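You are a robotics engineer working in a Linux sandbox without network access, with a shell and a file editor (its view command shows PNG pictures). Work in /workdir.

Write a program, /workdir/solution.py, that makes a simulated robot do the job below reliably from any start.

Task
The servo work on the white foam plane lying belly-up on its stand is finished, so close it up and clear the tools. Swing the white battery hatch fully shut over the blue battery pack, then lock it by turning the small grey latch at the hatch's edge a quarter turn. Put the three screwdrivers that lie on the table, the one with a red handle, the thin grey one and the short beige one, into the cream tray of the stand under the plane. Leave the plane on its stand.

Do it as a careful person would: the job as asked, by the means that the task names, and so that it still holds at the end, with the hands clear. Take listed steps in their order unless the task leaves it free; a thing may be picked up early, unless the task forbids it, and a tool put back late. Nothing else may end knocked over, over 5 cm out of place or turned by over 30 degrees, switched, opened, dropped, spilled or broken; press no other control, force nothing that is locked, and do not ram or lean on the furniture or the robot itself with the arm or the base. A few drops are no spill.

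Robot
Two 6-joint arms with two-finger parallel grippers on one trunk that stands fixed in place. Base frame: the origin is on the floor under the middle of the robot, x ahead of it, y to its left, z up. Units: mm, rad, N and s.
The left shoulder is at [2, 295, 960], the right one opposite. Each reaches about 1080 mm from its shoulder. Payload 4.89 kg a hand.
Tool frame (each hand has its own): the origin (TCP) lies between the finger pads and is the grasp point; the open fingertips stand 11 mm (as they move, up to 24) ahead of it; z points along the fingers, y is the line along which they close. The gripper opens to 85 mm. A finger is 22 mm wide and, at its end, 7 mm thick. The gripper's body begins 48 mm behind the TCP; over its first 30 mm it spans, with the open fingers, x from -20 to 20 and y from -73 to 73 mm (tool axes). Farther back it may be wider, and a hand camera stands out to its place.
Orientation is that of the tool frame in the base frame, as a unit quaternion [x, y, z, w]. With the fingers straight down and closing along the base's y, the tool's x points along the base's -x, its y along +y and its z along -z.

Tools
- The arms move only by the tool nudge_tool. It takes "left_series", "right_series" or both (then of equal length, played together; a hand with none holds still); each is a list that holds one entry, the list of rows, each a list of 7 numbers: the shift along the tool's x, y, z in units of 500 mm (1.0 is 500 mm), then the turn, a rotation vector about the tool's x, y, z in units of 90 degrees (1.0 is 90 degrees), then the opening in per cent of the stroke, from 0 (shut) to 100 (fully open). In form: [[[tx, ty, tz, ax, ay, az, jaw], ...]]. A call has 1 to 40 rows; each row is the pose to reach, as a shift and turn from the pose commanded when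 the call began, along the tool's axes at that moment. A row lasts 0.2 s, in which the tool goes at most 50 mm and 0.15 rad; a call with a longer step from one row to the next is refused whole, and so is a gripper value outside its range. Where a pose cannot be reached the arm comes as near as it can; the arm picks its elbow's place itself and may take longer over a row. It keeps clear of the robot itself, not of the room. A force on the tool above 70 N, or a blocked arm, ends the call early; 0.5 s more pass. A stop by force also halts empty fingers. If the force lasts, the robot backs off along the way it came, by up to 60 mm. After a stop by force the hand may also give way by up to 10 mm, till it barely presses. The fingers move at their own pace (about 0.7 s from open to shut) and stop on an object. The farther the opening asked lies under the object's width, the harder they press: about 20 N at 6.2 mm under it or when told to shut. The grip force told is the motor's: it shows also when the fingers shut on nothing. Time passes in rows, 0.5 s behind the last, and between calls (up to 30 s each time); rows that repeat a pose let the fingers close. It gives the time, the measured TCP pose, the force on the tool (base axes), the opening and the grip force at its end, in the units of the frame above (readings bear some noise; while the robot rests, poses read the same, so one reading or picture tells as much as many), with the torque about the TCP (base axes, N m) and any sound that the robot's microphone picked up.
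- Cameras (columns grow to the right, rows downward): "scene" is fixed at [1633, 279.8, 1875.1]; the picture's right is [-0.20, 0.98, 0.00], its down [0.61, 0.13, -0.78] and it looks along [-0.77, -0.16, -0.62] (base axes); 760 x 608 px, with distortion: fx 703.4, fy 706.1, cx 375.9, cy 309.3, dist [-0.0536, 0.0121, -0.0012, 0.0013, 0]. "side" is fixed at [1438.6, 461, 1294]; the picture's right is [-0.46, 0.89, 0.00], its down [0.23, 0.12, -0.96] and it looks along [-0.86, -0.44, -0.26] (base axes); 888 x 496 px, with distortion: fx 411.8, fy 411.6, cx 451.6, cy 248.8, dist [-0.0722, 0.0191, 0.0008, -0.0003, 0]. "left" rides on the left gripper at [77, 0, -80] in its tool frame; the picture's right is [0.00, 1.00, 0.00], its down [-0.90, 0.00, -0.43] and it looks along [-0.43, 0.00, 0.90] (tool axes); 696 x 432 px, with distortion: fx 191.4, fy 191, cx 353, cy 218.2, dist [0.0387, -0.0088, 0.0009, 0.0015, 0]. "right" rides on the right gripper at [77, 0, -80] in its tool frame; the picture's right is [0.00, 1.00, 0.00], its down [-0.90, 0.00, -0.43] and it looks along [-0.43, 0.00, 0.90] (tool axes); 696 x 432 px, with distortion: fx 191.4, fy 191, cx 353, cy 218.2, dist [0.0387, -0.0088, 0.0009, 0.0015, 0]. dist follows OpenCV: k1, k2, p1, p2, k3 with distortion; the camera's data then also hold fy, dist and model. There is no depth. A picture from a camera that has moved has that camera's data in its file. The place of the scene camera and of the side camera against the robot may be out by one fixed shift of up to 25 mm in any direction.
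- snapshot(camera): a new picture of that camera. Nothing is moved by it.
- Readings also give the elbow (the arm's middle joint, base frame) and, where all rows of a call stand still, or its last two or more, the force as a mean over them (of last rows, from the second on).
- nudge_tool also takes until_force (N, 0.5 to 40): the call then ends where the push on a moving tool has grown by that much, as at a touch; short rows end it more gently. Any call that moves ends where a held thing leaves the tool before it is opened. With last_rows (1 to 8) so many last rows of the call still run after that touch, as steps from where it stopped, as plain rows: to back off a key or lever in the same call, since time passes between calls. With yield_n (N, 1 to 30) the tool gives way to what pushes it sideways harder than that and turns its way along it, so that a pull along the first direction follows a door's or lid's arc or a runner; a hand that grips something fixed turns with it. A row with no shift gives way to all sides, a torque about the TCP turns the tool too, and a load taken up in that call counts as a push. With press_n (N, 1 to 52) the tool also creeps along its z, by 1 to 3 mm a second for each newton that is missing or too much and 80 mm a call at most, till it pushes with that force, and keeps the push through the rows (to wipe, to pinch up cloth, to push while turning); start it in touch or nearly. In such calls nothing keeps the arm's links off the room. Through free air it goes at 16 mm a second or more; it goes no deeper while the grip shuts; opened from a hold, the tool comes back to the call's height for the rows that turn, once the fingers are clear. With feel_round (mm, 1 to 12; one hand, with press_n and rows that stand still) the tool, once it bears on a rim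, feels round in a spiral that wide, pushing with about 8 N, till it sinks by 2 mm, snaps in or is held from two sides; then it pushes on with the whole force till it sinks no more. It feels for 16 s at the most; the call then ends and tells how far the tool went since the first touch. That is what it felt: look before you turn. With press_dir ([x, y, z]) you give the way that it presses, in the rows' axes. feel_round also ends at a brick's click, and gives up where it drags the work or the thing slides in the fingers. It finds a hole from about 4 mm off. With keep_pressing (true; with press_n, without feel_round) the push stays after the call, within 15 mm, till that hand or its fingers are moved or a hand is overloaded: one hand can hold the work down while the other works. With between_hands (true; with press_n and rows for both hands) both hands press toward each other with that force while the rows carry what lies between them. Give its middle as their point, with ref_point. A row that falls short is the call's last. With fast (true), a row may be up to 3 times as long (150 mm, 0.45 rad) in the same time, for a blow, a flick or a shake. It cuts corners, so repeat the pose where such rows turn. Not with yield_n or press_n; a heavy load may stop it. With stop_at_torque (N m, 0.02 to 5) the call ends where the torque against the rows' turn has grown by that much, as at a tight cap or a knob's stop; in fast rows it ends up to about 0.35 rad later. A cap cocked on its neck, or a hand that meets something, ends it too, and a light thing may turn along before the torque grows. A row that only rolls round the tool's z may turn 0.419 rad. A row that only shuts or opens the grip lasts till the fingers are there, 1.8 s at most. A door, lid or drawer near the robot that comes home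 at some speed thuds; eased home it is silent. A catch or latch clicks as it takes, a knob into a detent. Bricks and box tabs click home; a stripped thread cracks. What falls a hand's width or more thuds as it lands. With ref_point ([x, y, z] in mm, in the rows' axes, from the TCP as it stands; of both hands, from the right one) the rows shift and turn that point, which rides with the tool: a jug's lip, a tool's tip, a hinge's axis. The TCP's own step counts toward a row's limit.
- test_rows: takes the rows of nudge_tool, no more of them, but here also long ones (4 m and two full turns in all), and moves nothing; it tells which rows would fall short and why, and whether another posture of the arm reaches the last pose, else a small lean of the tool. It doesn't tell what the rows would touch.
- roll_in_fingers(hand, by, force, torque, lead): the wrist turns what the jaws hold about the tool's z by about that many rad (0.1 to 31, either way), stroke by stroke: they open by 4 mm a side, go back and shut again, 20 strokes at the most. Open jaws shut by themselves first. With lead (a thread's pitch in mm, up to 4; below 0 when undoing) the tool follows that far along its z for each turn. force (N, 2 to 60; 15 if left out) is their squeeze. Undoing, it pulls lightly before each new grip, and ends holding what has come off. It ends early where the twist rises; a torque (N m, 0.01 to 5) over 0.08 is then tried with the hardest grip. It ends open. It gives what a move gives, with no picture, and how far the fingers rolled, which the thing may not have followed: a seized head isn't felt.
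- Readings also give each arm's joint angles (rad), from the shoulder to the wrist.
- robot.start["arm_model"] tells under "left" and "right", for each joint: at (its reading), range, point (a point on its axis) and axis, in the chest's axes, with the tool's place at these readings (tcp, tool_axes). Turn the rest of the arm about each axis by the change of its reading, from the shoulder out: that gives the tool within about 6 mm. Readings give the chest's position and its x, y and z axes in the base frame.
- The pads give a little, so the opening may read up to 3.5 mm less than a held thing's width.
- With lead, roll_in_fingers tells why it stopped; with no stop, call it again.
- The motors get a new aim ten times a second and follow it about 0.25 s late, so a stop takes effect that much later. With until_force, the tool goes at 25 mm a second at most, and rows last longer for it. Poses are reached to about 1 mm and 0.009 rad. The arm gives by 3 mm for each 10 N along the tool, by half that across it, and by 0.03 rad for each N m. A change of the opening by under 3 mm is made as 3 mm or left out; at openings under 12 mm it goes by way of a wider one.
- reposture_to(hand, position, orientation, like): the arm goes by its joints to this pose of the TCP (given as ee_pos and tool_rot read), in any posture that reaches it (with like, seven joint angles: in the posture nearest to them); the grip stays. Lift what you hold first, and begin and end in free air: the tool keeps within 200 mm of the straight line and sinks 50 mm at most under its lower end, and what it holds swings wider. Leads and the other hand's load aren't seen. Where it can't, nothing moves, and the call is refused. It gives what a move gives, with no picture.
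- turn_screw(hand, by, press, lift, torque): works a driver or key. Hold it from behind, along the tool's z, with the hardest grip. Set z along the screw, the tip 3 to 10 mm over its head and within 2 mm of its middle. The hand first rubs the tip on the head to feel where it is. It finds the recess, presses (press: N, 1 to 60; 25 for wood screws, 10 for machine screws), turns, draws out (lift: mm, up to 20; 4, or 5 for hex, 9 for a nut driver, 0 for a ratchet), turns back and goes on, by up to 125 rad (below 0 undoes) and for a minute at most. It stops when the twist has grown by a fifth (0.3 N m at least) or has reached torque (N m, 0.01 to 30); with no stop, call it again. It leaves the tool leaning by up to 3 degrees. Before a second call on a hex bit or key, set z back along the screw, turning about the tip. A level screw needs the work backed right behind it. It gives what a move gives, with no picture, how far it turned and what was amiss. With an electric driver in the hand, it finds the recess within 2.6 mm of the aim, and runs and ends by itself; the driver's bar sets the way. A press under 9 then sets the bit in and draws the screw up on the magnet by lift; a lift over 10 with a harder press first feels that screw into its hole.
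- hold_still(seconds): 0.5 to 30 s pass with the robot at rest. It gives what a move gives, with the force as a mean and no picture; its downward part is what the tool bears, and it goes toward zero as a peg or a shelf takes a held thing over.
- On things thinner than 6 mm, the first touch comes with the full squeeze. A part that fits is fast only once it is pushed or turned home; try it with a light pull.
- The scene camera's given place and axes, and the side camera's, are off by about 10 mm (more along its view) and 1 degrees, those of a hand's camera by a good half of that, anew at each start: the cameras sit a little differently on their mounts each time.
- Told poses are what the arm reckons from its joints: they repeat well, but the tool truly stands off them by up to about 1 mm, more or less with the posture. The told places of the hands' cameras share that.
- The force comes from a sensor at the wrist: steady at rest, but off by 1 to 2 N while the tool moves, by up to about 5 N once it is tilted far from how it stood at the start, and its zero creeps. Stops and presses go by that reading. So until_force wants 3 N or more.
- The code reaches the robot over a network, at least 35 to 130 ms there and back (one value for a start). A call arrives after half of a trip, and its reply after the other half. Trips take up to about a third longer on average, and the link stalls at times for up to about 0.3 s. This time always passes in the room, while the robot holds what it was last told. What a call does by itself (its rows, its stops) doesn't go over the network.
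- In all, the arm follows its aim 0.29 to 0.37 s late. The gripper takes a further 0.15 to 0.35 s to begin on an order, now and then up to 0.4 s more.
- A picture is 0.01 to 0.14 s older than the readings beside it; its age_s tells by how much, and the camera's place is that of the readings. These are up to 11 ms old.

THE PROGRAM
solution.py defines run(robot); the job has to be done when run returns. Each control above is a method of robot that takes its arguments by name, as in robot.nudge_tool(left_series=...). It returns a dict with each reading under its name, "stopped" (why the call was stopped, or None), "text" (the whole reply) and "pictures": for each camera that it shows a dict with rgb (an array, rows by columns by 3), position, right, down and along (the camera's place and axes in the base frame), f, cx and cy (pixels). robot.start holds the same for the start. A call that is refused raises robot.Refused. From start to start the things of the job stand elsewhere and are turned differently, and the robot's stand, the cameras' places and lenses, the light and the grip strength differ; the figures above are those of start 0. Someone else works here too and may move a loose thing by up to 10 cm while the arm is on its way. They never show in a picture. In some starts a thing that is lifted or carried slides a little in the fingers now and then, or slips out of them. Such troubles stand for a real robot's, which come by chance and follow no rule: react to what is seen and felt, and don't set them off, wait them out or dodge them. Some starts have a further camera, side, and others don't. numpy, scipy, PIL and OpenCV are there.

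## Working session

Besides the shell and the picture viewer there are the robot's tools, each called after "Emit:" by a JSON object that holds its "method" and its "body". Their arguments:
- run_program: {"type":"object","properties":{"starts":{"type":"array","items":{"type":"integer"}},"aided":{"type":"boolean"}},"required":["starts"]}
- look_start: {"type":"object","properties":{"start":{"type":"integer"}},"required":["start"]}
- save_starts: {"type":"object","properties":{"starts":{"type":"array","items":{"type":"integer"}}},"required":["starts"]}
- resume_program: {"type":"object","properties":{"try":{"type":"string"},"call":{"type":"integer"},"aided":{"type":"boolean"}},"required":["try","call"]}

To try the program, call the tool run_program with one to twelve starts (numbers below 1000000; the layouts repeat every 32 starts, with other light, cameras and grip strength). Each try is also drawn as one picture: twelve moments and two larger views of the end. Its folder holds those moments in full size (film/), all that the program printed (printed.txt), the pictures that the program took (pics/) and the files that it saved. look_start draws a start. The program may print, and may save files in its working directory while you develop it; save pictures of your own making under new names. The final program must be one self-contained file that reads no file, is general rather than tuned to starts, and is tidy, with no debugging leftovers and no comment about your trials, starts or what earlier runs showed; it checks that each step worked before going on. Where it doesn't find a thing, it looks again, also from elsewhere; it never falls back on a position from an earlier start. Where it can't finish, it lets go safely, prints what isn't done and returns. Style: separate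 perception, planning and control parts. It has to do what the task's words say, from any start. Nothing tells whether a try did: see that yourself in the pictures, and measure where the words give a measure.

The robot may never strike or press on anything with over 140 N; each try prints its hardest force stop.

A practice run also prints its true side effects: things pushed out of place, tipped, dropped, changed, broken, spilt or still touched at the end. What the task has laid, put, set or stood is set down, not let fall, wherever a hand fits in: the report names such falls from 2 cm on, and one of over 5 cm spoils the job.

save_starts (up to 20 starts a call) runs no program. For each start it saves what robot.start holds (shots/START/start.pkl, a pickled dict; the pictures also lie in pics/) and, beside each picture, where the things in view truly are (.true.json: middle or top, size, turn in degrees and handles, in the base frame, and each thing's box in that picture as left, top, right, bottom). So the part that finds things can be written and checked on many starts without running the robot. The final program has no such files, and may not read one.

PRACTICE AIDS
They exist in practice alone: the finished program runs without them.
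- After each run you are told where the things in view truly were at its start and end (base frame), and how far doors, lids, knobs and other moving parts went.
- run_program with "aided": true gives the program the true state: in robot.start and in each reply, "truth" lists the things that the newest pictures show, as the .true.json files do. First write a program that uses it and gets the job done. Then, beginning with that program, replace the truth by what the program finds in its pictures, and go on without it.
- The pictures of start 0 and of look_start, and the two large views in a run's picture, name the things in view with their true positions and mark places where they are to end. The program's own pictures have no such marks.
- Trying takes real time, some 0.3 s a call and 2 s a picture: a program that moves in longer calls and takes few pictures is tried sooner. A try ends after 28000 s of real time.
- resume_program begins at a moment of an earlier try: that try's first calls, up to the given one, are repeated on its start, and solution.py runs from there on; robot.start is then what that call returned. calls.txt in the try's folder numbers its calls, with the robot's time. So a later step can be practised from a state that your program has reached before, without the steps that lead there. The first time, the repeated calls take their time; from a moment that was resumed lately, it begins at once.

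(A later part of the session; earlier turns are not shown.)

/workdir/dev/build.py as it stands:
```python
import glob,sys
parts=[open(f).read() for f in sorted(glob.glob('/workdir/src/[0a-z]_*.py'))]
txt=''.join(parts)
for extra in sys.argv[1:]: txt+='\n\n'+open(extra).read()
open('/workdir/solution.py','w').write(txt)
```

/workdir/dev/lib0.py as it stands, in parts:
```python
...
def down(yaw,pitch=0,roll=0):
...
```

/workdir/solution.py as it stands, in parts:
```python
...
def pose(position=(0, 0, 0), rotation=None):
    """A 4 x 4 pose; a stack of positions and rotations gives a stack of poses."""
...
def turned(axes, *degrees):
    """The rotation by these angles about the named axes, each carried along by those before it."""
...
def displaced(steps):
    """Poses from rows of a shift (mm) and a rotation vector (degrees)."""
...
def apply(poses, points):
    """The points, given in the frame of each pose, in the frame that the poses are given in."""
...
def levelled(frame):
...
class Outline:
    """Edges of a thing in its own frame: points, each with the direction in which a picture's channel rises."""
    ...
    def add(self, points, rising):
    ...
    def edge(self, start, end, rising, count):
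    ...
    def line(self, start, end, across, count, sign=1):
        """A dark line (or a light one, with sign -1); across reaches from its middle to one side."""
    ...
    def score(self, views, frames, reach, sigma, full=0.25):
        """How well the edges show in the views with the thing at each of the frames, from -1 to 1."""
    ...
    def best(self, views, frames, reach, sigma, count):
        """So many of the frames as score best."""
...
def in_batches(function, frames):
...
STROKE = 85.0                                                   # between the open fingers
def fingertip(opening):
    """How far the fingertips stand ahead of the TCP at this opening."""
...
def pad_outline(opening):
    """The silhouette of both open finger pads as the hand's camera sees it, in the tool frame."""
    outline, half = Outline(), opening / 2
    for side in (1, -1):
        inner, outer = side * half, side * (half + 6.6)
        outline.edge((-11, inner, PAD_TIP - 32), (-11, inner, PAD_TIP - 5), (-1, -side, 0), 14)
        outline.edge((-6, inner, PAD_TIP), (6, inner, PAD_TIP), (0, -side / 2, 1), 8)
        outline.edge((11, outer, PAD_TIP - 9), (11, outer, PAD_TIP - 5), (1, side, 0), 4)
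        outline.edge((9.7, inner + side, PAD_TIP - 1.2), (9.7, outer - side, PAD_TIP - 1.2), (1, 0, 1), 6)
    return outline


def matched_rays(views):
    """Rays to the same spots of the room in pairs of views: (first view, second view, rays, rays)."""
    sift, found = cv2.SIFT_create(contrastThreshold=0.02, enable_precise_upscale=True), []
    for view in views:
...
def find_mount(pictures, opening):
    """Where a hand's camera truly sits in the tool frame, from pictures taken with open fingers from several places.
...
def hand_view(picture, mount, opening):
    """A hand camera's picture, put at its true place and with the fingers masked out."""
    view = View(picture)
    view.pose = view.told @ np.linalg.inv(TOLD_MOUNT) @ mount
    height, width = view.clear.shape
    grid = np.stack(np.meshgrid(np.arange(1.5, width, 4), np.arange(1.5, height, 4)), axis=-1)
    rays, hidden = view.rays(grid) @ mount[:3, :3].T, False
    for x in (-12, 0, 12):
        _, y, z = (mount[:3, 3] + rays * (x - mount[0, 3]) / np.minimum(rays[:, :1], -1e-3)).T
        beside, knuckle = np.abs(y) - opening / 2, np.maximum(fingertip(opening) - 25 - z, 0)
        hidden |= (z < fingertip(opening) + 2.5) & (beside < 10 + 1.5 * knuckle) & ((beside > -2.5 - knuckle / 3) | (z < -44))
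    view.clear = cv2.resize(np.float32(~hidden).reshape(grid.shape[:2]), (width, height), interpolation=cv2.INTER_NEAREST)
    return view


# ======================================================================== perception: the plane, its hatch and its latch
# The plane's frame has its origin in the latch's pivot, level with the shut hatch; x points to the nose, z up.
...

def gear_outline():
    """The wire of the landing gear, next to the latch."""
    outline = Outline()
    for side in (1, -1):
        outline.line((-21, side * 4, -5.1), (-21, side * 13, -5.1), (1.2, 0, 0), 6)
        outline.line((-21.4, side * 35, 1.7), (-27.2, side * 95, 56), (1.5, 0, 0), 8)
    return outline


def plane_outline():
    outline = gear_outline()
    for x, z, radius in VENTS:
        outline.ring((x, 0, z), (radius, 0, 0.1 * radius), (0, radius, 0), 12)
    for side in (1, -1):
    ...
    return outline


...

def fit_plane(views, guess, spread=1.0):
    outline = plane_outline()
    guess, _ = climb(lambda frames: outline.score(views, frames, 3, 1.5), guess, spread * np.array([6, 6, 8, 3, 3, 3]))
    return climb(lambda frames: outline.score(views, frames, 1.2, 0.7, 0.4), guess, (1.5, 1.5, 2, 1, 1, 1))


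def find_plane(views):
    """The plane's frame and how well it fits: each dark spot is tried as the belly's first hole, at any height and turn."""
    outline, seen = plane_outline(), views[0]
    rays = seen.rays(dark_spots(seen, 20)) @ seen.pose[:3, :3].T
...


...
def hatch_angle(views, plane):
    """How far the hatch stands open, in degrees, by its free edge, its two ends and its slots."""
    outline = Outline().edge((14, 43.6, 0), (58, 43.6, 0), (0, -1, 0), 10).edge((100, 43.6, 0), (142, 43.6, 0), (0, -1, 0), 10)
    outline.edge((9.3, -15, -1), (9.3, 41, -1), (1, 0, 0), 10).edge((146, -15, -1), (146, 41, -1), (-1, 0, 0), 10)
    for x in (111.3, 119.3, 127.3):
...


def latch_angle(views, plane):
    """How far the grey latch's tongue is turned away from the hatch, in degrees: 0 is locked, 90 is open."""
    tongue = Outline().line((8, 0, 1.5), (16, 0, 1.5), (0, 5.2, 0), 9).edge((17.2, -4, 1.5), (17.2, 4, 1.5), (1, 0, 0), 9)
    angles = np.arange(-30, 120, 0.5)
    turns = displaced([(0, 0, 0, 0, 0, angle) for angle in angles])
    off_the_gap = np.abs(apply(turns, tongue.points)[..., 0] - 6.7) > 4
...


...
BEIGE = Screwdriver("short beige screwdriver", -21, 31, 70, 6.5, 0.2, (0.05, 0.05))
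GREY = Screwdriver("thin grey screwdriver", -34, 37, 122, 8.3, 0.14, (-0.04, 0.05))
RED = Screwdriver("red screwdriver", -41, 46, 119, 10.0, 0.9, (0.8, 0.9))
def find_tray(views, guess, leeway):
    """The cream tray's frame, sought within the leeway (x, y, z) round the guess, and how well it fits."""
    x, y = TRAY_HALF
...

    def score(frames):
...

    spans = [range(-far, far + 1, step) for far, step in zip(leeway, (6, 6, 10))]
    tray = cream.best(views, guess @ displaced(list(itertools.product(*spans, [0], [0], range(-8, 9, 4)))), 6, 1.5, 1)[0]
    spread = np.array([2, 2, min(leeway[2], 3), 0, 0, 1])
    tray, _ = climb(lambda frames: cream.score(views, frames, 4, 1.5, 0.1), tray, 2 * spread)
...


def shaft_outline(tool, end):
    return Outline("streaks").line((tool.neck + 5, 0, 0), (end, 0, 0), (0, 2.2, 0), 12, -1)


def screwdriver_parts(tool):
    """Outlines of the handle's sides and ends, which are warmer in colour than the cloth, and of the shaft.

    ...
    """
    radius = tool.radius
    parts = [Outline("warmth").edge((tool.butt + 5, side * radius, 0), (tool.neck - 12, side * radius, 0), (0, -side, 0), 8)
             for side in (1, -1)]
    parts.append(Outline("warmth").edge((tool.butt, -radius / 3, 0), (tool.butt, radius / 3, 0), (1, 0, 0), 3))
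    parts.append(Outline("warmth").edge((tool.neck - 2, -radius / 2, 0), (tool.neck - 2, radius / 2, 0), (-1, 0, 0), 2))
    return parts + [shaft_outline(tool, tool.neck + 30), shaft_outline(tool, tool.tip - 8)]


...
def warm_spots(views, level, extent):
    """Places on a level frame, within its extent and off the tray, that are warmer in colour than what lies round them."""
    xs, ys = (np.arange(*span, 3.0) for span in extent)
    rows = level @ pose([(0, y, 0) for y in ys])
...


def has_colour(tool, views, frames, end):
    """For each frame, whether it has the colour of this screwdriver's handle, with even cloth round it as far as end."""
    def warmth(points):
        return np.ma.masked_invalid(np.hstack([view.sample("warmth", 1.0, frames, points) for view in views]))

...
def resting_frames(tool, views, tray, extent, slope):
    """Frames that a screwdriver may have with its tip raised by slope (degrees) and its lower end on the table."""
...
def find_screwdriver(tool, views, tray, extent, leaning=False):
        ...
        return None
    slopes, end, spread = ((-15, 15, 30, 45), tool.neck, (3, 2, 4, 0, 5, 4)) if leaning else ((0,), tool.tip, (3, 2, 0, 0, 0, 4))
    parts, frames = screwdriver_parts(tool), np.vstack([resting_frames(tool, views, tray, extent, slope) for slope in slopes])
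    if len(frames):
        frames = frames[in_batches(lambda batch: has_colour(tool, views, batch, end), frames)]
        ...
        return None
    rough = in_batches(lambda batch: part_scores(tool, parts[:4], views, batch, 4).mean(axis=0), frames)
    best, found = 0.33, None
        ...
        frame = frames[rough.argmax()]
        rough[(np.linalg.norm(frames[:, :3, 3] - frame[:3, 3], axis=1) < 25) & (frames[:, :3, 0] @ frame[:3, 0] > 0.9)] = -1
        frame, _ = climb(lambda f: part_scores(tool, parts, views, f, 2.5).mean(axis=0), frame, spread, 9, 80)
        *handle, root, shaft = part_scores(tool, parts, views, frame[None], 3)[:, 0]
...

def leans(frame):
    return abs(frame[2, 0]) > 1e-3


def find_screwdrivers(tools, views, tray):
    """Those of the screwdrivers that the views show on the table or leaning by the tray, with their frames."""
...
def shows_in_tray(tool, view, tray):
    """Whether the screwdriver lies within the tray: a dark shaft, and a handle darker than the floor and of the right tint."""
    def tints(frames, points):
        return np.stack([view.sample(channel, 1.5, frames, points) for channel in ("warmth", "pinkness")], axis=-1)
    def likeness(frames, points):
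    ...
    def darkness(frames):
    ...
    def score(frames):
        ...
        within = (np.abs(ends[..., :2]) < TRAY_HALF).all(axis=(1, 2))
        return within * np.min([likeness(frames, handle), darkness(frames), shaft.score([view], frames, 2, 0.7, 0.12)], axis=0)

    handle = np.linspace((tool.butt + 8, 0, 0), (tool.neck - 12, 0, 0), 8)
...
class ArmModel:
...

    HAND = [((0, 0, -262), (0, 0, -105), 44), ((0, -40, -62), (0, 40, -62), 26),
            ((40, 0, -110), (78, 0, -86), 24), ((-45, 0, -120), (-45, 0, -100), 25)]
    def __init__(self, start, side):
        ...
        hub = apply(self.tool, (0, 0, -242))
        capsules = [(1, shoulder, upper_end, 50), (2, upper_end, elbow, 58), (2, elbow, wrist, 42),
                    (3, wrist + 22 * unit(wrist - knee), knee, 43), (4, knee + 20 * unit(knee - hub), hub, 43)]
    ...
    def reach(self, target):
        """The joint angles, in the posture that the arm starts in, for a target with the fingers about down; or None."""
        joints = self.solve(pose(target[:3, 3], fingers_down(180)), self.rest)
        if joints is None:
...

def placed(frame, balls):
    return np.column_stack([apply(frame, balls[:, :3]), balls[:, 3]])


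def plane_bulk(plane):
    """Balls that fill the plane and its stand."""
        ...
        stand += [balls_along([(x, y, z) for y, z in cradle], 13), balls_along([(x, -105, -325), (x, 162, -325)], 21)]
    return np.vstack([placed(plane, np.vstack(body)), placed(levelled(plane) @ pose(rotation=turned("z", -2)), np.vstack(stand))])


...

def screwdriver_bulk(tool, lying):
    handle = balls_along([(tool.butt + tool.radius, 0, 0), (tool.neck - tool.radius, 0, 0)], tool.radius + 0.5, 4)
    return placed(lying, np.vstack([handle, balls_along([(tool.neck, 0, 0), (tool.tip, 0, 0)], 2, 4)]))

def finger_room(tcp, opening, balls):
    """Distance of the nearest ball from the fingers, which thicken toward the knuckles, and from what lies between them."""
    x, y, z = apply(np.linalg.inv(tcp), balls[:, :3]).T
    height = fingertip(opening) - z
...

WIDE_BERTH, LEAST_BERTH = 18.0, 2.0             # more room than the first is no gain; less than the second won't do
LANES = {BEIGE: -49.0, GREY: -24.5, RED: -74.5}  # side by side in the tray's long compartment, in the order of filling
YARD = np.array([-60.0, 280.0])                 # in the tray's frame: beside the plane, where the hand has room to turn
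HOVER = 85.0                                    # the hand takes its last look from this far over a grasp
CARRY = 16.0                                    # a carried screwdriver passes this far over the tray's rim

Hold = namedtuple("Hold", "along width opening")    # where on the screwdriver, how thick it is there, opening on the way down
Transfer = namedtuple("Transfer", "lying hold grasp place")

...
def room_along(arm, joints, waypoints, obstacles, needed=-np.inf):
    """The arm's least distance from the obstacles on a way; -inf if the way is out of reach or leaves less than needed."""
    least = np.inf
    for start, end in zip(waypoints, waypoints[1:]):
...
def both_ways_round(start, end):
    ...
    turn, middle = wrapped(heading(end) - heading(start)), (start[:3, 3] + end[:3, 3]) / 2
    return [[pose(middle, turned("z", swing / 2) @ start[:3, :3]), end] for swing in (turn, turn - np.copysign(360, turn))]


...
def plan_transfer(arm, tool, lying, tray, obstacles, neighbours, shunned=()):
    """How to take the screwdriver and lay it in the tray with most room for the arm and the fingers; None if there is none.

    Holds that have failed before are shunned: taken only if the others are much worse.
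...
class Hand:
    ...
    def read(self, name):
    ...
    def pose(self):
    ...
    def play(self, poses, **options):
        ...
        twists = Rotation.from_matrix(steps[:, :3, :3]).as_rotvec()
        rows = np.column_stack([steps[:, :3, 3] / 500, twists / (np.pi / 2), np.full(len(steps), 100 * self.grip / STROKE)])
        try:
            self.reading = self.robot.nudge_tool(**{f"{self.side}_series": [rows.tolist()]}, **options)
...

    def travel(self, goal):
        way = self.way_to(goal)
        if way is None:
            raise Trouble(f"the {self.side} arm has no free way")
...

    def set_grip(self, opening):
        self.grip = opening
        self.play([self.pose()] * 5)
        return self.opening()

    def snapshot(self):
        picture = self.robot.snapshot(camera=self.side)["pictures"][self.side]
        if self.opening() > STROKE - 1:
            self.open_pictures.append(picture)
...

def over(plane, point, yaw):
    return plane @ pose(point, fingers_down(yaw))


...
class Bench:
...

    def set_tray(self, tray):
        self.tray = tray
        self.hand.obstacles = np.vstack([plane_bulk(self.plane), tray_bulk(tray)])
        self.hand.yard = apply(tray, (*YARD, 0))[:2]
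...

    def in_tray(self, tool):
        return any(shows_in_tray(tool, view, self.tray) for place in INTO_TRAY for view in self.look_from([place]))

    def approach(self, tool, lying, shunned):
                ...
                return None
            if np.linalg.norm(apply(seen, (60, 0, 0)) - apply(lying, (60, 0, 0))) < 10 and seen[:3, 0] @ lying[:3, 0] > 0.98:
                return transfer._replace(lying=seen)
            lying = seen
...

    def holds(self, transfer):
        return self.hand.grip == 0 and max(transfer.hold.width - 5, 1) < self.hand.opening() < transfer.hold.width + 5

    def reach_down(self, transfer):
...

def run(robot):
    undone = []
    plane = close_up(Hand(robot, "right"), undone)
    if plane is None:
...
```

```bash
cd /workdir; cp solution.py /tmp/before_tidy.py; python3 - <<'EOF'
def sub(p,old,new):
    p='src/'+p+'.py'; s=open(p).read(); assert s.count(old)==1,(p,old); open(p,'w').write(s.replace(old,new))
# ---- c_calib
sub('c_calib','''        hidden |= (z < fingertip(opening) + 2.5) & (beside < 10 + 1.5 * knuckle) & ((beside > -2.5 - knuckle / 3) | (z < -44))
    view.clear = cv2.resize(np.float32(~hidden).reshape(grid.shape[:2]), (width, height), interpolation=cv2.INTER_NEAREST)
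''','''        between = (beside <= -2.5 - knuckle / 3) & (z >= -44)
        hidden |= (z < fingertip(opening) + 2.5) & (beside < 10 + 1.5 * knuckle) & ~between
    clear = np.float32(~hidden).reshape(grid.shape[:2])
    view.clear = cv2.resize(clear, (width, height), interpolation=cv2.INTER_NEAREST)
''')
# ---- d_plane
sub('d_plane','perception: the plane, its hatch and its latch','perception: plane, hatch and latch')
sub('d_plane','''def gear_outline():
    """The wire of the landing gear, next to the latch."""
    outline = Outline()
''','''def plane_outline():
    """The wire of the landing gear, the holes in the belly, the wheels' hubs and the sides of the fuselage."""
    outline = Outline()
''')
sub('d_plane','''    return outline


def plane_outline():
    outline = gear_outline()
''','')
sub('d_plane','''def fit_plane(views, guess, spread=1.0):
''','''def fit_plane(views, guess, spread=1.0):
    """The plane's frame near the guess, and how well it fits."""
''')
sub('d_plane','''    """The plane's frame and how well it fits: each dark spot is tried as the belly's first hole, at any height and turn."""
''','''    """The plane's frame and how well it fits. Each dark spot is tried as the first hole, at any height and turn."""
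''')
sub('d_plane','''    outline = Outline().edge((14, 43.6, 0), (58, 43.6, 0), (0, -1, 0), 10).edge((100, 43.6, 0), (142, 43.6, 0), (0, -1, 0), 10)
''','''    outline = Outline()
    for first, last in ((14, 58), (100, 142)):
        outline.edge((first, 43.6, 0), (last, 43.6, 0), (0, -1, 0), 10)
''')
sub('d_plane','''    tongue = Outline().line((8, 0, 1.5), (16, 0, 1.5), (0, 5.2, 0), 9).edge((17.2, -4, 1.5), (17.2, 4, 1.5), (1, 0, 0), 9)
''','''    tongue = Outline().line((8, 0, 1.5), (16, 0, 1.5), (0, 5.2, 0), 9)
    tongue.edge((17.2, -4, 1.5), (17.2, 4, 1.5), (1, 0, 0), 9)
''')
# ---- e_table
sub('e_table','''    tray = cream.best(views, guess @ displaced(list(itertools.product(*spans, [0], [0], range(-8, 9, 4)))), 6, 1.5, 1)[0]
''','''    steps = list(itertools.product(*spans, [0], [0], range(-8, 9, 4)))
    tray = cream.best(views, guess @ displaced(steps), 6, 1.5, 1)[0]
''')
a='''def shaft_outline(tool, end):
    return Outline("streaks").line((tool.neck + 5, 0, 0), (end, 0, 0), (0, 2.2, 0), 12, -1)


'''
sub('e_table',a,'')
sub('e_table','''    radius = tool.radius
    parts = [Outline("warmth").edge((tool.butt + 5, side * radius, 0), (tool.neck - 12, side * radius, 0), (0, -side, 0), 8)
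             for side in (1, -1)]
    parts.append(Outline("warmth").edge((tool.butt, -radius / 3, 0), (tool.butt, radius / 3, 0), (1, 0, 0), 3))
    parts.append(Outline("warmth").edge((tool.neck - 2, -radius / 2, 0), (tool.neck - 2, radius / 2, 0), (-1, 0, 0), 2))
    return parts + [shaft_outline(tool, tool.neck + 30), shaft_outline(tool, tool.tip - 8)]
''','''    butt, neck, radius = tool.butt, tool.neck, tool.radius
    sides = [Outline("warmth").edge((butt + 5, side * radius, 0), (neck - 12, side * radius, 0), (0, -side, 0), 8)
             for side in (1, -1)]
    ends = [Outline("warmth").edge((butt, -radius / 3, 0), (butt, radius / 3, 0), (1, 0, 0), 3),
            Outline("warmth").edge((neck - 2, -radius / 2, 0), (neck - 2, radius / 2, 0), (-1, 0, 0), 2)]
    shafts = [Outline("streaks").line((neck + 5, 0, 0), (end, 0, 0), (0, 2.2, 0), 12, -1)
              for end in (neck + 30, tool.tip - 8)]
    return sides + ends + shafts
''')
sub('e_table','''    """Places on a level frame, within its extent and off the tray, that are warmer in colour than what lies round them."""
''','''    """Places on a level frame, within the extent and off the tray, that are warmer in colour than their surround."""
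''')
sub('e_table','''    """For each frame, whether it has the colour of this screwdriver's handle, with even cloth round it as far as end."""
''','''    """For each frame, whether it has the colour of this screwdriver's handle, with even cloth round it up to end."""
''')
sub('e_table','''    slopes, end, spread = ((-15, 15, 30, 45), tool.neck, (3, 2, 4, 0, 5, 4)) if leaning else ((0,), tool.tip, (3, 2, 0, 0, 0, 4))
    parts, frames = screwdriver_parts(tool), np.vstack([resting_frames(tool, views, tray, extent, slope) for slope in slopes])
''','''    if leaning:
        slopes, end, spread = (-15, 15, 30, 45), tool.neck, (3, 2, 4, 0, 5, 4)
    else:
        slopes, end, spread = (0,), tool.tip, (3, 2, 0, 0, 0, 4)
    frames = np.vstack([resting_frames(tool, views, tray, extent, slope) for slope in slopes])
''')
sub('e_table','''    rough = in_batches(''','''    parts = screwdriver_parts(tool)
    rough = in_batches(''')
sub('e_table','''        rough[(np.linalg.norm(frames[:, :3, 3] - frame[:3, 3], axis=1) < 25) & (frames[:, :3, 0] @ frame[:3, 0] > 0.9)] = -1
''','''        near = np.linalg.norm(frames[:, :3, 3] - frame[:3, 3], axis=1) < 25
        rough[near & (frames[:, :3, 0] @ frame[:3, 0] > 0.9)] = -1
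''')
sub('e_table','''def leans(frame):
''','''def leans(frame):
    """Whether a screwdriver with this frame has one end off the table."""
''')
sub('e_table','''    """Whether the screwdriver lies within the tray: a dark shaft, and a handle darker than the floor and of the right tint."""
''','''    """Whether the screwdriver lies within the tray: a shaft and a handle darker than the floor, of the right tint."""
''')
sub('e_table','''        return within * np.min([likeness(frames, handle), darkness(frames), shaft.score([view], frames, 2, 0.7, 0.12)], axis=0)
''','''        signs = likeness(frames, handle), darkness(frames), shaft.score([view], frames, 2, 0.7, 0.12)
        return within * np.min(signs, axis=0)
''')
# ---- k_kin
sub('k_kin','''        """The joint angles, in the posture that the arm starts in, for a target with the fingers about down; or None."""
''','''        """The joint angles, in the arm's first posture, for a target with the fingers about down; or None."""
''')
sub('k_kin','''    return np.vstack([placed(plane, np.vstack(body)), placed(levelled(plane) @ pose(rotation=turned("z", -2)), np.vstack(stand))])
''','''    upright = levelled(plane) @ pose(rotation=turned("z", -2))
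    return np.vstack([placed(plane, np.vstack(body)), placed(upright, np.vstack(stand))])
''')
sub('k_kin','''    """Distance of the nearest ball from the fingers, which thicken toward the knuckles, and from what lies between them."""
''','''    """Distance of the nearest ball from the fingers, which thicken toward the knuckles, and the gap between them."""
''')
sub('k_kin','''def placed(frame, balls):
''','''def placed(frame, balls):
    """The balls, given in the frame, in the base frame."""
''')
sub('k_kin','''def screwdriver_bulk(tool, lying):
''','''def screwdriver_bulk(tool, lying):
    """Balls that fill a screwdriver."""
''')
sub('k_kin','''    HAND = [''','''    # The hand as capsules in the tool frame: two ends and a radius.
    HAND = [''')
sub('k_kin','''        capsules = [(1,''','''        # Each capsule: the link that carries it, two ends and a radius.
        capsules = [(1,''')
# ---- l_plan
sub('l_plan','''Hold = namedtuple("Hold", "along width opening")    # where on the screwdriver, how thick it is there, opening on the way down
Transfer = ''','''# Where along the screwdriver it is held, how thick it is there, and the fingers' opening on the way down.
Hold = namedtuple("Hold", "along width opening")
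# The screwdriver's frame on the table, its hold, the TCP in its frame, and its frame in the tray.
Transfer = ''')
sub('l_plan','''    """The arm's least distance from the obstacles on a way; -inf if the way is out of reach or leaves less than needed."""
''','''    """The arm's least distance from the obstacles on a way; -inf if it is out of reach or leaves less than needed."""
''')
sub('l_plan','''    return [[pose(middle, turned("z", swing / 2) @ start[:3, :3]), end] for swing in (turn, turn - np.copysign(360, turn))]
''','''    swings = turn, turn - np.copysign(360, turn)
    return [[pose(middle, turned("z", swing / 2) @ start[:3, :3]), end] for swing in swings]
''')
sub('l_plan','''    """How to take the screwdriver and lay it in the tray with most room for the arm and the fingers; None if there is none.
''','''    """How to take the screwdriver and lay it in the tray with most room for the arm and the fingers, or None.
''')
sub('l_plan','''WIDE_BERTH, LEAST_BERTH = 18.0, 2.0             # more room than the first is no gain; less than the second won't do
LANES = {BEIGE: -49.0, GREY: -24.5, RED: -74.5}  # side by side in the tray's long compartment, in the order of filling
YARD = np.array([-60.0, 280.0])                 # in the tray's frame: beside the plane, where the hand has room to turn
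HOVER = 85.0                                    # the hand takes its last look from this far over a grasp
CARRY = 16.0                                    # a carried screwdriver passes this far over the tray's rim
''','''WIDE_BERTH, LEAST_BERTH = 18.0, 2.0                 # more room than the first is no gain; less than the second won't do
LANES = {BEIGE: -49.0, GREY: -24.5, RED: -74.5}     # x of each one's place in the tray, in the order of filling
YARD = np.array([-60.0, 280.0])                     # in the tray's frame: where the hand has room to turn
HOVER = 85.0                                        # the hand takes its last look from this far over a grasp
CARRY = 16.0                                        # a carried screwdriver passes this far over the tray's rim
''')
# ---- p_hand
sub('p_hand','''        rows = np.column_stack([steps[:, :3, 3] / 500, twists / (np.pi / 2), np.full(len(steps), 100 * self.grip / STROKE)])
''','''        jaws = np.full(len(steps), 100 * self.grip / STROKE)
        rows = np.column_stack([steps[:, :3, 3] / 500, twists / (np.pi / 2), jaws])
''')
sub('p_hand','''    def travel(self, goal):
''','''    def travel(self, goal):
        """Go to the goal by a free way."""
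''')
sub('p_hand','''    def set_grip(self, opening):
''','''    def set_grip(self, opening):
        """Open or shut the fingers where the hand stands; gives the opening that they come to."""
''')
sub('p_hand','''    def snapshot(self):
''','''    def snapshot(self):
        """Take a picture; those with open fingers are kept for finding the camera's mount."""
''')
# ---- q_plane
sub('q_plane','''def over(plane, point, yaw):
''','''def over(plane, point, yaw):
    """The TCP at a point of the plane's frame, with the fingers toward its belly."""
''')
# ---- r_tools
sub('r_tools','''            if np.linalg.norm(apply(seen, (60, 0, 0)) - apply(lying, (60, 0, 0))) < 10 and seen[:3, 0] @ lying[:3, 0] > 0.98:
''','''            shift = np.linalg.norm(apply(seen, (60, 0, 0)) - apply(lying, (60, 0, 0)))
            if shift < 10 and seen[:3, 0] @ lying[:3, 0] > 0.98:
''')
sub('r_tools','''    def set_tray(self, tray):
''','''    def set_tray(self, tray):
        """Take this as the tray's frame, and tell the hand what to keep clear of."""
''')
sub('r_tools','''    def in_tray(self, tool):
''','''    def in_tray(self, tool):
        """Look into the tray, if need be from a second place; tells whether the screwdriver lies there."""
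''')
sub('r_tools','''    def holds(self, transfer):
''','''    def holds(self, transfer):
        """Whether the shut fingers stand as far apart as the screwdriver is thick."""
''')
sub('r_tools','''def run(robot):
''','''def run(robot):
    """Do the job, and print what is not done."""
''')
EOF
python3 dev/build.py; awk 'length>120{print FILENAME": "FNR": "length}' solution.py
python3 - <<'EOF'
import ast,re,builtins
src=open('/workdir/solution.py').read(); t=ast.parse(src)
defs=set()
for n in ast.walk(t):
    if isinstance(n,(ast.FunctionDef,ast.ClassDef)): defs.add(n.name)
for n in t.body:
    if isinstance(n,ast.Assign):
        for x in ast.walk(n):
            if isinstance(x,ast.Name) and isinstance(x.ctx,ast.Store): defs.add(x.id)
print('used once:',[d for d in defs if len(re.findall(r'\b%s\b'%d,src))<2])
for f in ast.walk(t):
    if isinstance(f,ast.FunctionDef):
        st={x.id for x in ast.walk(f) if isinstance(x,ast.Name) and isinstance(x.ctx,ast.Store)}|{a.arg for a in f.args.args}
        ld={x.id for x in ast.walk(f) if isinstance(x,ast.Name) and isinstance(x.ctx,ast.Load)}
        if st-ld-{'_','self'}: print('unused in',f.name,st-ld)
allst={x.id for x in ast.walk(t) if isinstance(x,ast.Name) and isinstance(x.ctx,ast.Store)}|{a.arg for a in ast.walk(t) if isinstance(a,ast.arg)}|defs|set(dir(builtins))|{'np','cv2','itertools','namedtuple','least_squares','Rotation','trouble','refusal'}
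print('undefined:',{x.id for x in ast.walk(t) if isinstance(x,ast.Name)}-allst)
EOF
grep -n "open(\|print(\|truth" solution.py
```

```text
used once: []
undefined: set()
1259:        print("Not done:", line)
1261:        print("The hatch is shut and locked, and the three screwdrivers lie in the tray.")
```

```bash
cd /workdir; cat > dev/t.py <<'EOF'
import json,glob,cv2,numpy as np,importlib.util,pickle
def load(p):
    sp=importlib.util.spec_from_file_location('m'+str(abs(hash(p))),p); m=importlib.util.module_from_spec(sp); sp.loader.exec_module(m); return m
def pics(d,cam):
    out=[]
    for f in sorted(glob.glob(f'{d}/pics/*_{cam}.png'))[1:]:
        p=json.load(open(f[:-3]+'json')); p['rgb']=cv2.imread(f)[...,::-1].copy(); out.append(p)
    return out
d='runs/016_start61'; R,L=pics(d,'right'),pics(d,'left')
def outputs(m):
    o={}
    mount,_=m.find_mount(R[:3],85.); V=[m.hand_view(p,mount,85.) for p in R]
    o['mount']=mount; o['clear']=V[0].clear
    plane,_=m.find_plane(V[:3]); plane,_=m.fit_plane(V[3:6],plane); o['plane']=plane
    o['angles']=np.array([m.hatch_angle(V[3:6],plane),m.hatch_angle(V[6:9],plane),m.latch_angle(V[6:9],plane),m.latch_angle(V[9:12],plane)])
    o['bulk']=m.plane_bulk(plane)
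    mount,_=m.find_mount(L[:4],85.); V=[m.hand_view(p,mount,85.) for p in L]
    tray,_=m.find_tray(V[:4],m.levelled(plane)@m.pose((26,30,-310)),(126,60,20)); o['tray']=tray
    o['sd']=np.array(list(m.find_screwdrivers(m.LANES,V[:4],tray).values()))
    o['end']=np.array([len(m.find_screwdrivers(m.LANES,V[-4:],tray))]+[m.shows_in_tray(t,V[-5],tray) for t in m.LANES])
    return o
a,b=outputs(load('/tmp/before_tidy.py')),outputs(load('/workdir/solution.py'))
for k in a: print(k,np.abs(a[k]-b[k]).max())
print(b['angles'],b['end'])
EOF
python3 dev/t.py; rm -rf __pycache__
```

```text
mount 0.0
clear 0.0
plane 0.0
angles 0.0
bulk 0.0
tray 0.0
sd 0.0
end 0
[80.  -0.5 90.   1. ] [0 1 1 1]
```

Emit:
{"method": "run_program", "body": {"starts": [96,131,166,201,236,271,306,341,376,411,446,481]}}

```text
start 96: the program ran to its end; ended at 286 s after 129 calls; force stops 0; side effects: none; picture: runs/017_start96/film.png
truly, at the start (base frame, mm): battery hatch middle [721.0, -140.0, 1166.0], turned to 80.0 degrees (shut 0.0, open 165.0); hatch latch middle [650.0, -86.0, 1131.0], turned to 90.0 degrees (shut 0.0, open 90.0); flat screwdriver middle [758.0, 361.0, 770.0], turned 117.0 degrees; parts tray middle [741.0, -72.0, 797.0], turned 168.0 degrees; fine screwdriver middle [716.0, 232.0, 768.0], turned 135.0 degrees; pocket screwdriver middle [640.0, 166.0, 766.0], turned 135.0 degrees; right main wheel middle [646.0, 38.0, 1200.0], turned to -0.2 degrees (shut 0.0, open 360.0); elevator link adjuster middle [246.0, -55.0, 1092.0], turned to 360.0 degrees (shut 0.0, open 1080.0); elevator middle [209.0, -11.0, 1068.0], turned to 3.0 degrees (shut 0.0, open 30.0); rudder link adjuster middle [255.0, 10.0, 1033.0], turned to -360.0 degrees (shut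 0.0, open 1080.0)
truly, at the end (base frame, mm): battery hatch middle [727.0, -100.0, 1121.0], turned to -0.0 degrees (shut 0.0, open 165.0); hatch latch middle [653.0, -90.0, 1131.0], turned to 0.6 degrees (shut 0.0, open 90.0); flat screwdriver middle [674.0, 0.0, 798.0], turned -102.0 degrees; parts tray middle [737.0, -70.0, 797.0], turned 169.0 degrees; fine screwdriver middle [721.0, -8.0, 797.0], turned -102.0 degrees; pocket screwdriver middle [709.0, 15.0, 795.0], turned 71.0 degrees; left main wheel middle [603.0, -211.0, 1193.0], turned to -0.1 degrees (shut 0.0, open 360.0); right main wheel middle [646.0, 38.0, 1200.0], turned to -0.1 degrees (shut 0.0, open 360.0); elevator trim slider middle [942.0, 111.0, 815.0], slid to 0.0 (shut -9.0, open 9.0); foam trainer plane middle [589.0, -76.0, 1037.0], turned 170.0 degrees; elevator stick middle [960.0, 80.0, 831.0], turned to -0.0 degrees (shut 0.0, open 25.0); servo tester knob middle [890.0, 390.0, 785.0], turned to -120.0 degrees (shut -120.0, open 120.0); servo horn middle [849.0, 424.0, 788.0], turned to -45.0 degrees (shut 0.0, open 60.0); transmitter power switch middle [984.0, 124.0, 814.0], slid to 11.0 (shut 0.0, open 11.0); servo tester middle [884.0, 396.0, 773.0], turned 135.0 degrees; aileron gimbal middle [960.0, 80.0, 802.0], turned to 0.0 degrees (shut 0.0, open 25.0)
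truly, parts that move: battery hatch turns from 0 (shut) to 165 (open) degrees: 80 at the start, -0 to 80 on the way, -0 at the end; hatch latch turns from 0 (shut) to 90 (open) degrees: 90 at the start, 0.6 to 90 on the way, 0.6 at the end; right main wheel turns from 0 (shut) to 360 (open) degrees: -0.2 at the start, -0.2 to -0.1 on the way, -0.1 at the end; elevator link adjuster turns from 0 (shut) to 1080 (open) degrees: 360 at the start, 360 to 360 on the way, 360 at the end; elevator turns from 0 (shut) to 30 (open) degrees: 3 at the start, 3 to 3.4 on the way, 3.4 at the end; rudder link adjuster turns from 0 (shut) to 1080 (open) degrees: -360 at the start, -360 to -360 on the way, -360 at the end; left main wheel turns from 0 (shut) to 360 (open) degrees: -0.2 at the start, -0.2 to -0.1 on the way, -0.1 at the end; nose wheel turns from 0 (shut) to 360 (open) degrees: -0.2 at the start, -0.2 to -0.1 on the way, -0.1 at the end
The hatch is shut and locked, and the three screwdrivers lie in the tray.

start 131: the program ran to its end; ended at 249 s after 109 calls; force stops 0; side effects: none; picture: runs/017_start131/film.png
truly, at the start (base frame, mm): battery hatch middle [686.0, -105.0, 1166.0], turned to 80.0 degrees (shut 0.0, open 165.0); hatch latch middle [615.0, -51.0, 1131.0], turned to 90.0 degrees (shut 0.0, open 90.0); flat screwdriver middle [761.0, 363.0, 770.0], turned 95.0 degrees; parts tray middle [705.0, -36.0, 797.0], turned 168.0 degrees; fine screwdriver middle [681.0, 267.0, 768.0], turned 135.0 degrees; pocket screwdriver middle [605.0, 202.0, 766.0], turned 135.0 degrees; left main wheel middle [567.0, -175.0, 1194.0], turned to -0.2 degrees (shut 0.0, open 360.0); elevator link adjuster middle [211.0, -20.0, 1092.0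], turned to 360.0 degrees (shut 0.0, open 1080.0); right main wheel middle [611.0, 73.0, 1200.0], turned to -0.2 degrees (shut 0.0, open 360.0); elevator middle [173.0, 25.0, 1068.0], turned to 3.0 degrees (shut 0.0, open 30.0); rudder link adjuster middle [219.0, 45.0, 1033.0], turned to -360.0 degrees (shut 0.0, open 1080.0); foam trainer plane middle [554.0, -41.0, 1037.0], turned 170.0 degrees; battery strap middle [656.0, -80.0, 1086.0], its own corners [[661.0, -94.0, 1064.0], [645.0, -92.0, 1065.0], [653.0, -53.0, 1090.0], [669.0, -56.0, 1089.0]], 79% lying open; battery pack middle [659.0, -72.0, 1074.0], turned 170.0 degrees; battery lead middle [732.0, -85.0, 1089.0]; rudder middle [146.0, 33.0, 976.0], turned to -3.0 degrees (shut 0.0, open 35.0)
truly, at the end (base frame, mm): battery hatch middle [691.0, -65.0, 1121.0], turned to -0.0 degrees (shut 0.0, open 165.0); hatch latch middle [617.0, -54.0, 1131.0], turned to 0.6 degrees (shut 0.0, open 90.0); flat screwdriver middle [645.0, 34.0, 798.0], turned -101.0 degrees; parts tray middle [706.0, -36.0, 797.0], turned 168.0 degrees; fine screwdriver middle [695.0, 28.0, 797.0], turned -101.0 degrees; pocket screwdriver middle [675.0, 62.0, 795.0], turned -100.0 degrees; left main wheel middle [567.0, -175.0, 1193.0], turned to -0.1 degrees (shut 0.0, open 360.0); right main wheel middle [611.0, 73.0, 1200.0], turned to -0.1 degrees (shut 0.0, open 360.0); elevator trim slider middle [907.0, 146.0, 815.0], slid to 0.0 (shut -9.0, open 9.0); foam trainer plane middle [553.0, -41.0, 1037.0], turned 170.0 degrees; elevator stick middle [925.0, 115.0, 831.0], turned to -0.0 degrees (shut 0.0, open 25.0); servo tester knob middle [855.0, 425.0, 785.0], turned to -120.0 degrees (shut -120.0, open 120.0); servo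 horn middle [813.0, 459.0, 788.0], turned to -45.0 degrees (shut 0.0, open 60.0); transmitter power switch middle [949.0, 159.0, 814.0], slid to 11.0 (shut 0.0, open 11.0); battery strap middle [656.0, -80.0, 1085.0], its own corners [[661.0, -94.0, 1064.0], [645.0, -92.0, 1065.0], [653.0, -53.0, 1090.0], [669.0, -56.0, 1089.0]], 79% lying open; servo tester middle [849.0, 431.0, 773.0], turned 135.0 degrees
truly, parts that move: battery hatch turns from 0 (shut) to 165 (open) degrees: 80 at the start, -0 to 80 on the way, -0 at the end; hatch latch turns from 0 (shut) to 90 (open) degrees: 90 at the start, 0.6 to 90 on the way, 0.6 at the end; left main wheel turns from 0 (shut) to 360 (open) degrees: -0.2 at the start, -0.2 to -0.1 on the way, -0.1 at the end; elevator link adjuster turns from 0 (shut) to 1080 (open) degrees: 360 at the start, 360 to 360 on the way, 360 at the end; right main wheel turns from 0 (shut) to 360 (open) degrees: -0.2 at the start, -0.2 to -0.1 on the way, -0.1 at the end; elevator turns from 0 (shut) to 30 (open) degrees: 3 at the start, 3 to 3.4 on the way, 3.4 at the end; rudder link adjuster turns from 0 (shut) to 1080 (open) degrees: -360 at the start, -360 to -360 on the way, -360 at the end; rudder turns from 0 (shut) to 35 (open) degrees: -3 at the start, -3 to -3 on the way, -3 at the end
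The hatch is shut and locked, and the three screwdrivers lie in the tray.

start 166: the program ran to its end; ended at 236 s after 107 calls; force stops 0; side effects: none; picture: runs/017_start166/film.png
truly, at the start (base frame, mm): battery hatch middle [721.0, -140.0, 1166.0], turned to 80.0 degrees (shut 0.0, open 165.0); hatch latch middle [650.0, -86.0, 1131.0], turned to 90.0 degrees (shut 0.0, open 90.0); flat screwdriver middle [836.0, 278.0, 770.0], turned 6.0 degrees; parts tray middle [741.0, -72.0, 797.0], turned 168.0 degrees; fine screwdriver middle [716.0, 232.0, 768.0], turned 135.0 degrees; pocket screwdriver middle [640.0, 166.0, 766.0], turned 135.0 degrees; elevator link adjuster middle [246.0, -55.0, 1092.0], turned to 360.0 degrees (shut 0.0, open 1080.0); elevator middle [209.0, -11.0, 1068.0], turned to 3.0 degrees (shut 0.0, open 30.0); right main wheel middle [646.0, 38.0, 1200.0], turned to -0.2 degrees (shut 0.0, open 360.0); rudder middle [181.0, -3.0, 976.0], turned to -3.0 degrees (shut 0.0, open 35.0)
truly, at the end (base frame, mm): battery hatch middle [726.0, -100.0, 1121.0], turned to -0.0 degrees (shut 0.0, open 165.0); hatch latch middle [652.0, -90.0, 1131.0], turned to 0.5 degrees (shut 0.0, open 90.0); flat screwdriver middle [677.0, 0.0, 798.0], turned -101.0 degrees; parts tray middle [740.0, -71.0, 797.0], turned 169.0 degrees; fine screwdriver middle [725.0, -7.0, 797.0], turned -103.0 degrees; pocket screwdriver middle [709.0, 17.0, 795.0], turned -103.0 degrees; left main wheel middle [603.0, -210.0, 1193.0], turned to -0.1 degrees (shut 0.0, open 360.0); right main wheel middle [646.0, 38.0, 1200.0], turned to -0.1 degrees (shut 0.0, open 360.0); elevator trim slider middle [942.0, 111.0, 815.0], slid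 to 0.0 (shut -9.0, open 9.0); foam trainer plane middle [589.0, -76.0, 1037.0], turned 170.0 degrees; elevator stick middle [960.0, 80.0, 831.0], turned to -0.0 degrees (shut 0.0, open 25.0); servo tester knob middle [890.0, 390.0, 785.0], turned to -120.0 degrees (shut -120.0, open 120.0); servo horn middle [849.0, 424.0, 788.0], turned to -45.0 degrees (shut 0.0, open 60.0); transmitter power switch middle [984.0, 124.0, 814.0], slid to 11.0 (shut 0.0, open 11.0); battery lead middle [768.0, -120.0, 1089.0]; servo tester middle [884.0, 396.0, 773.0], turned 135.0 degrees
truly, parts that move: battery hatch turns from 0 (shut) to 165 (open) degrees: 80 at the start, -0 to 80 on the way, -0 at the end; hatch latch turns from 0 (shut) to 90 (open) degrees: 90 at the start, 0.5 to 90 on the way, 0.5 at the end; elevator link adjuster turns from 0 (shut) to 1080 (open) degrees: 360 at the start, 360 to 360 on the way, 360 at the end; elevator turns from 0 (shut) to 30 (open) degrees: 3 at the start, 3 to 3.4 on the way, 3.4 at the end; right main wheel turns from 0 (shut) to 360 (open) degrees: -0.2 at the start, -0.2 to -0.1 on the way, -0.1 at the end; rudder turns from 0 (shut) to 35 (open) degrees: -3 at the start, -3 to -3 on the way, -3 at the end; left main wheel turns from 0 (shut) to 360 (open) degrees: -0.2 at the start, -0.2 to -0.1 on the way, -0.1 at the end; nose wheel turns from 0 (shut) to 360 (open) degrees: -0.2 at the start, -0.2 to -0.1 on the way, -0.1 at the end
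The hatch is shut and locked, and the three screwdrivers lie in the tray.

start 201: the program ran to its end; ended at 252 s after 107 calls; force stops 0; side effects: none; picture: runs/017_start201/film.png
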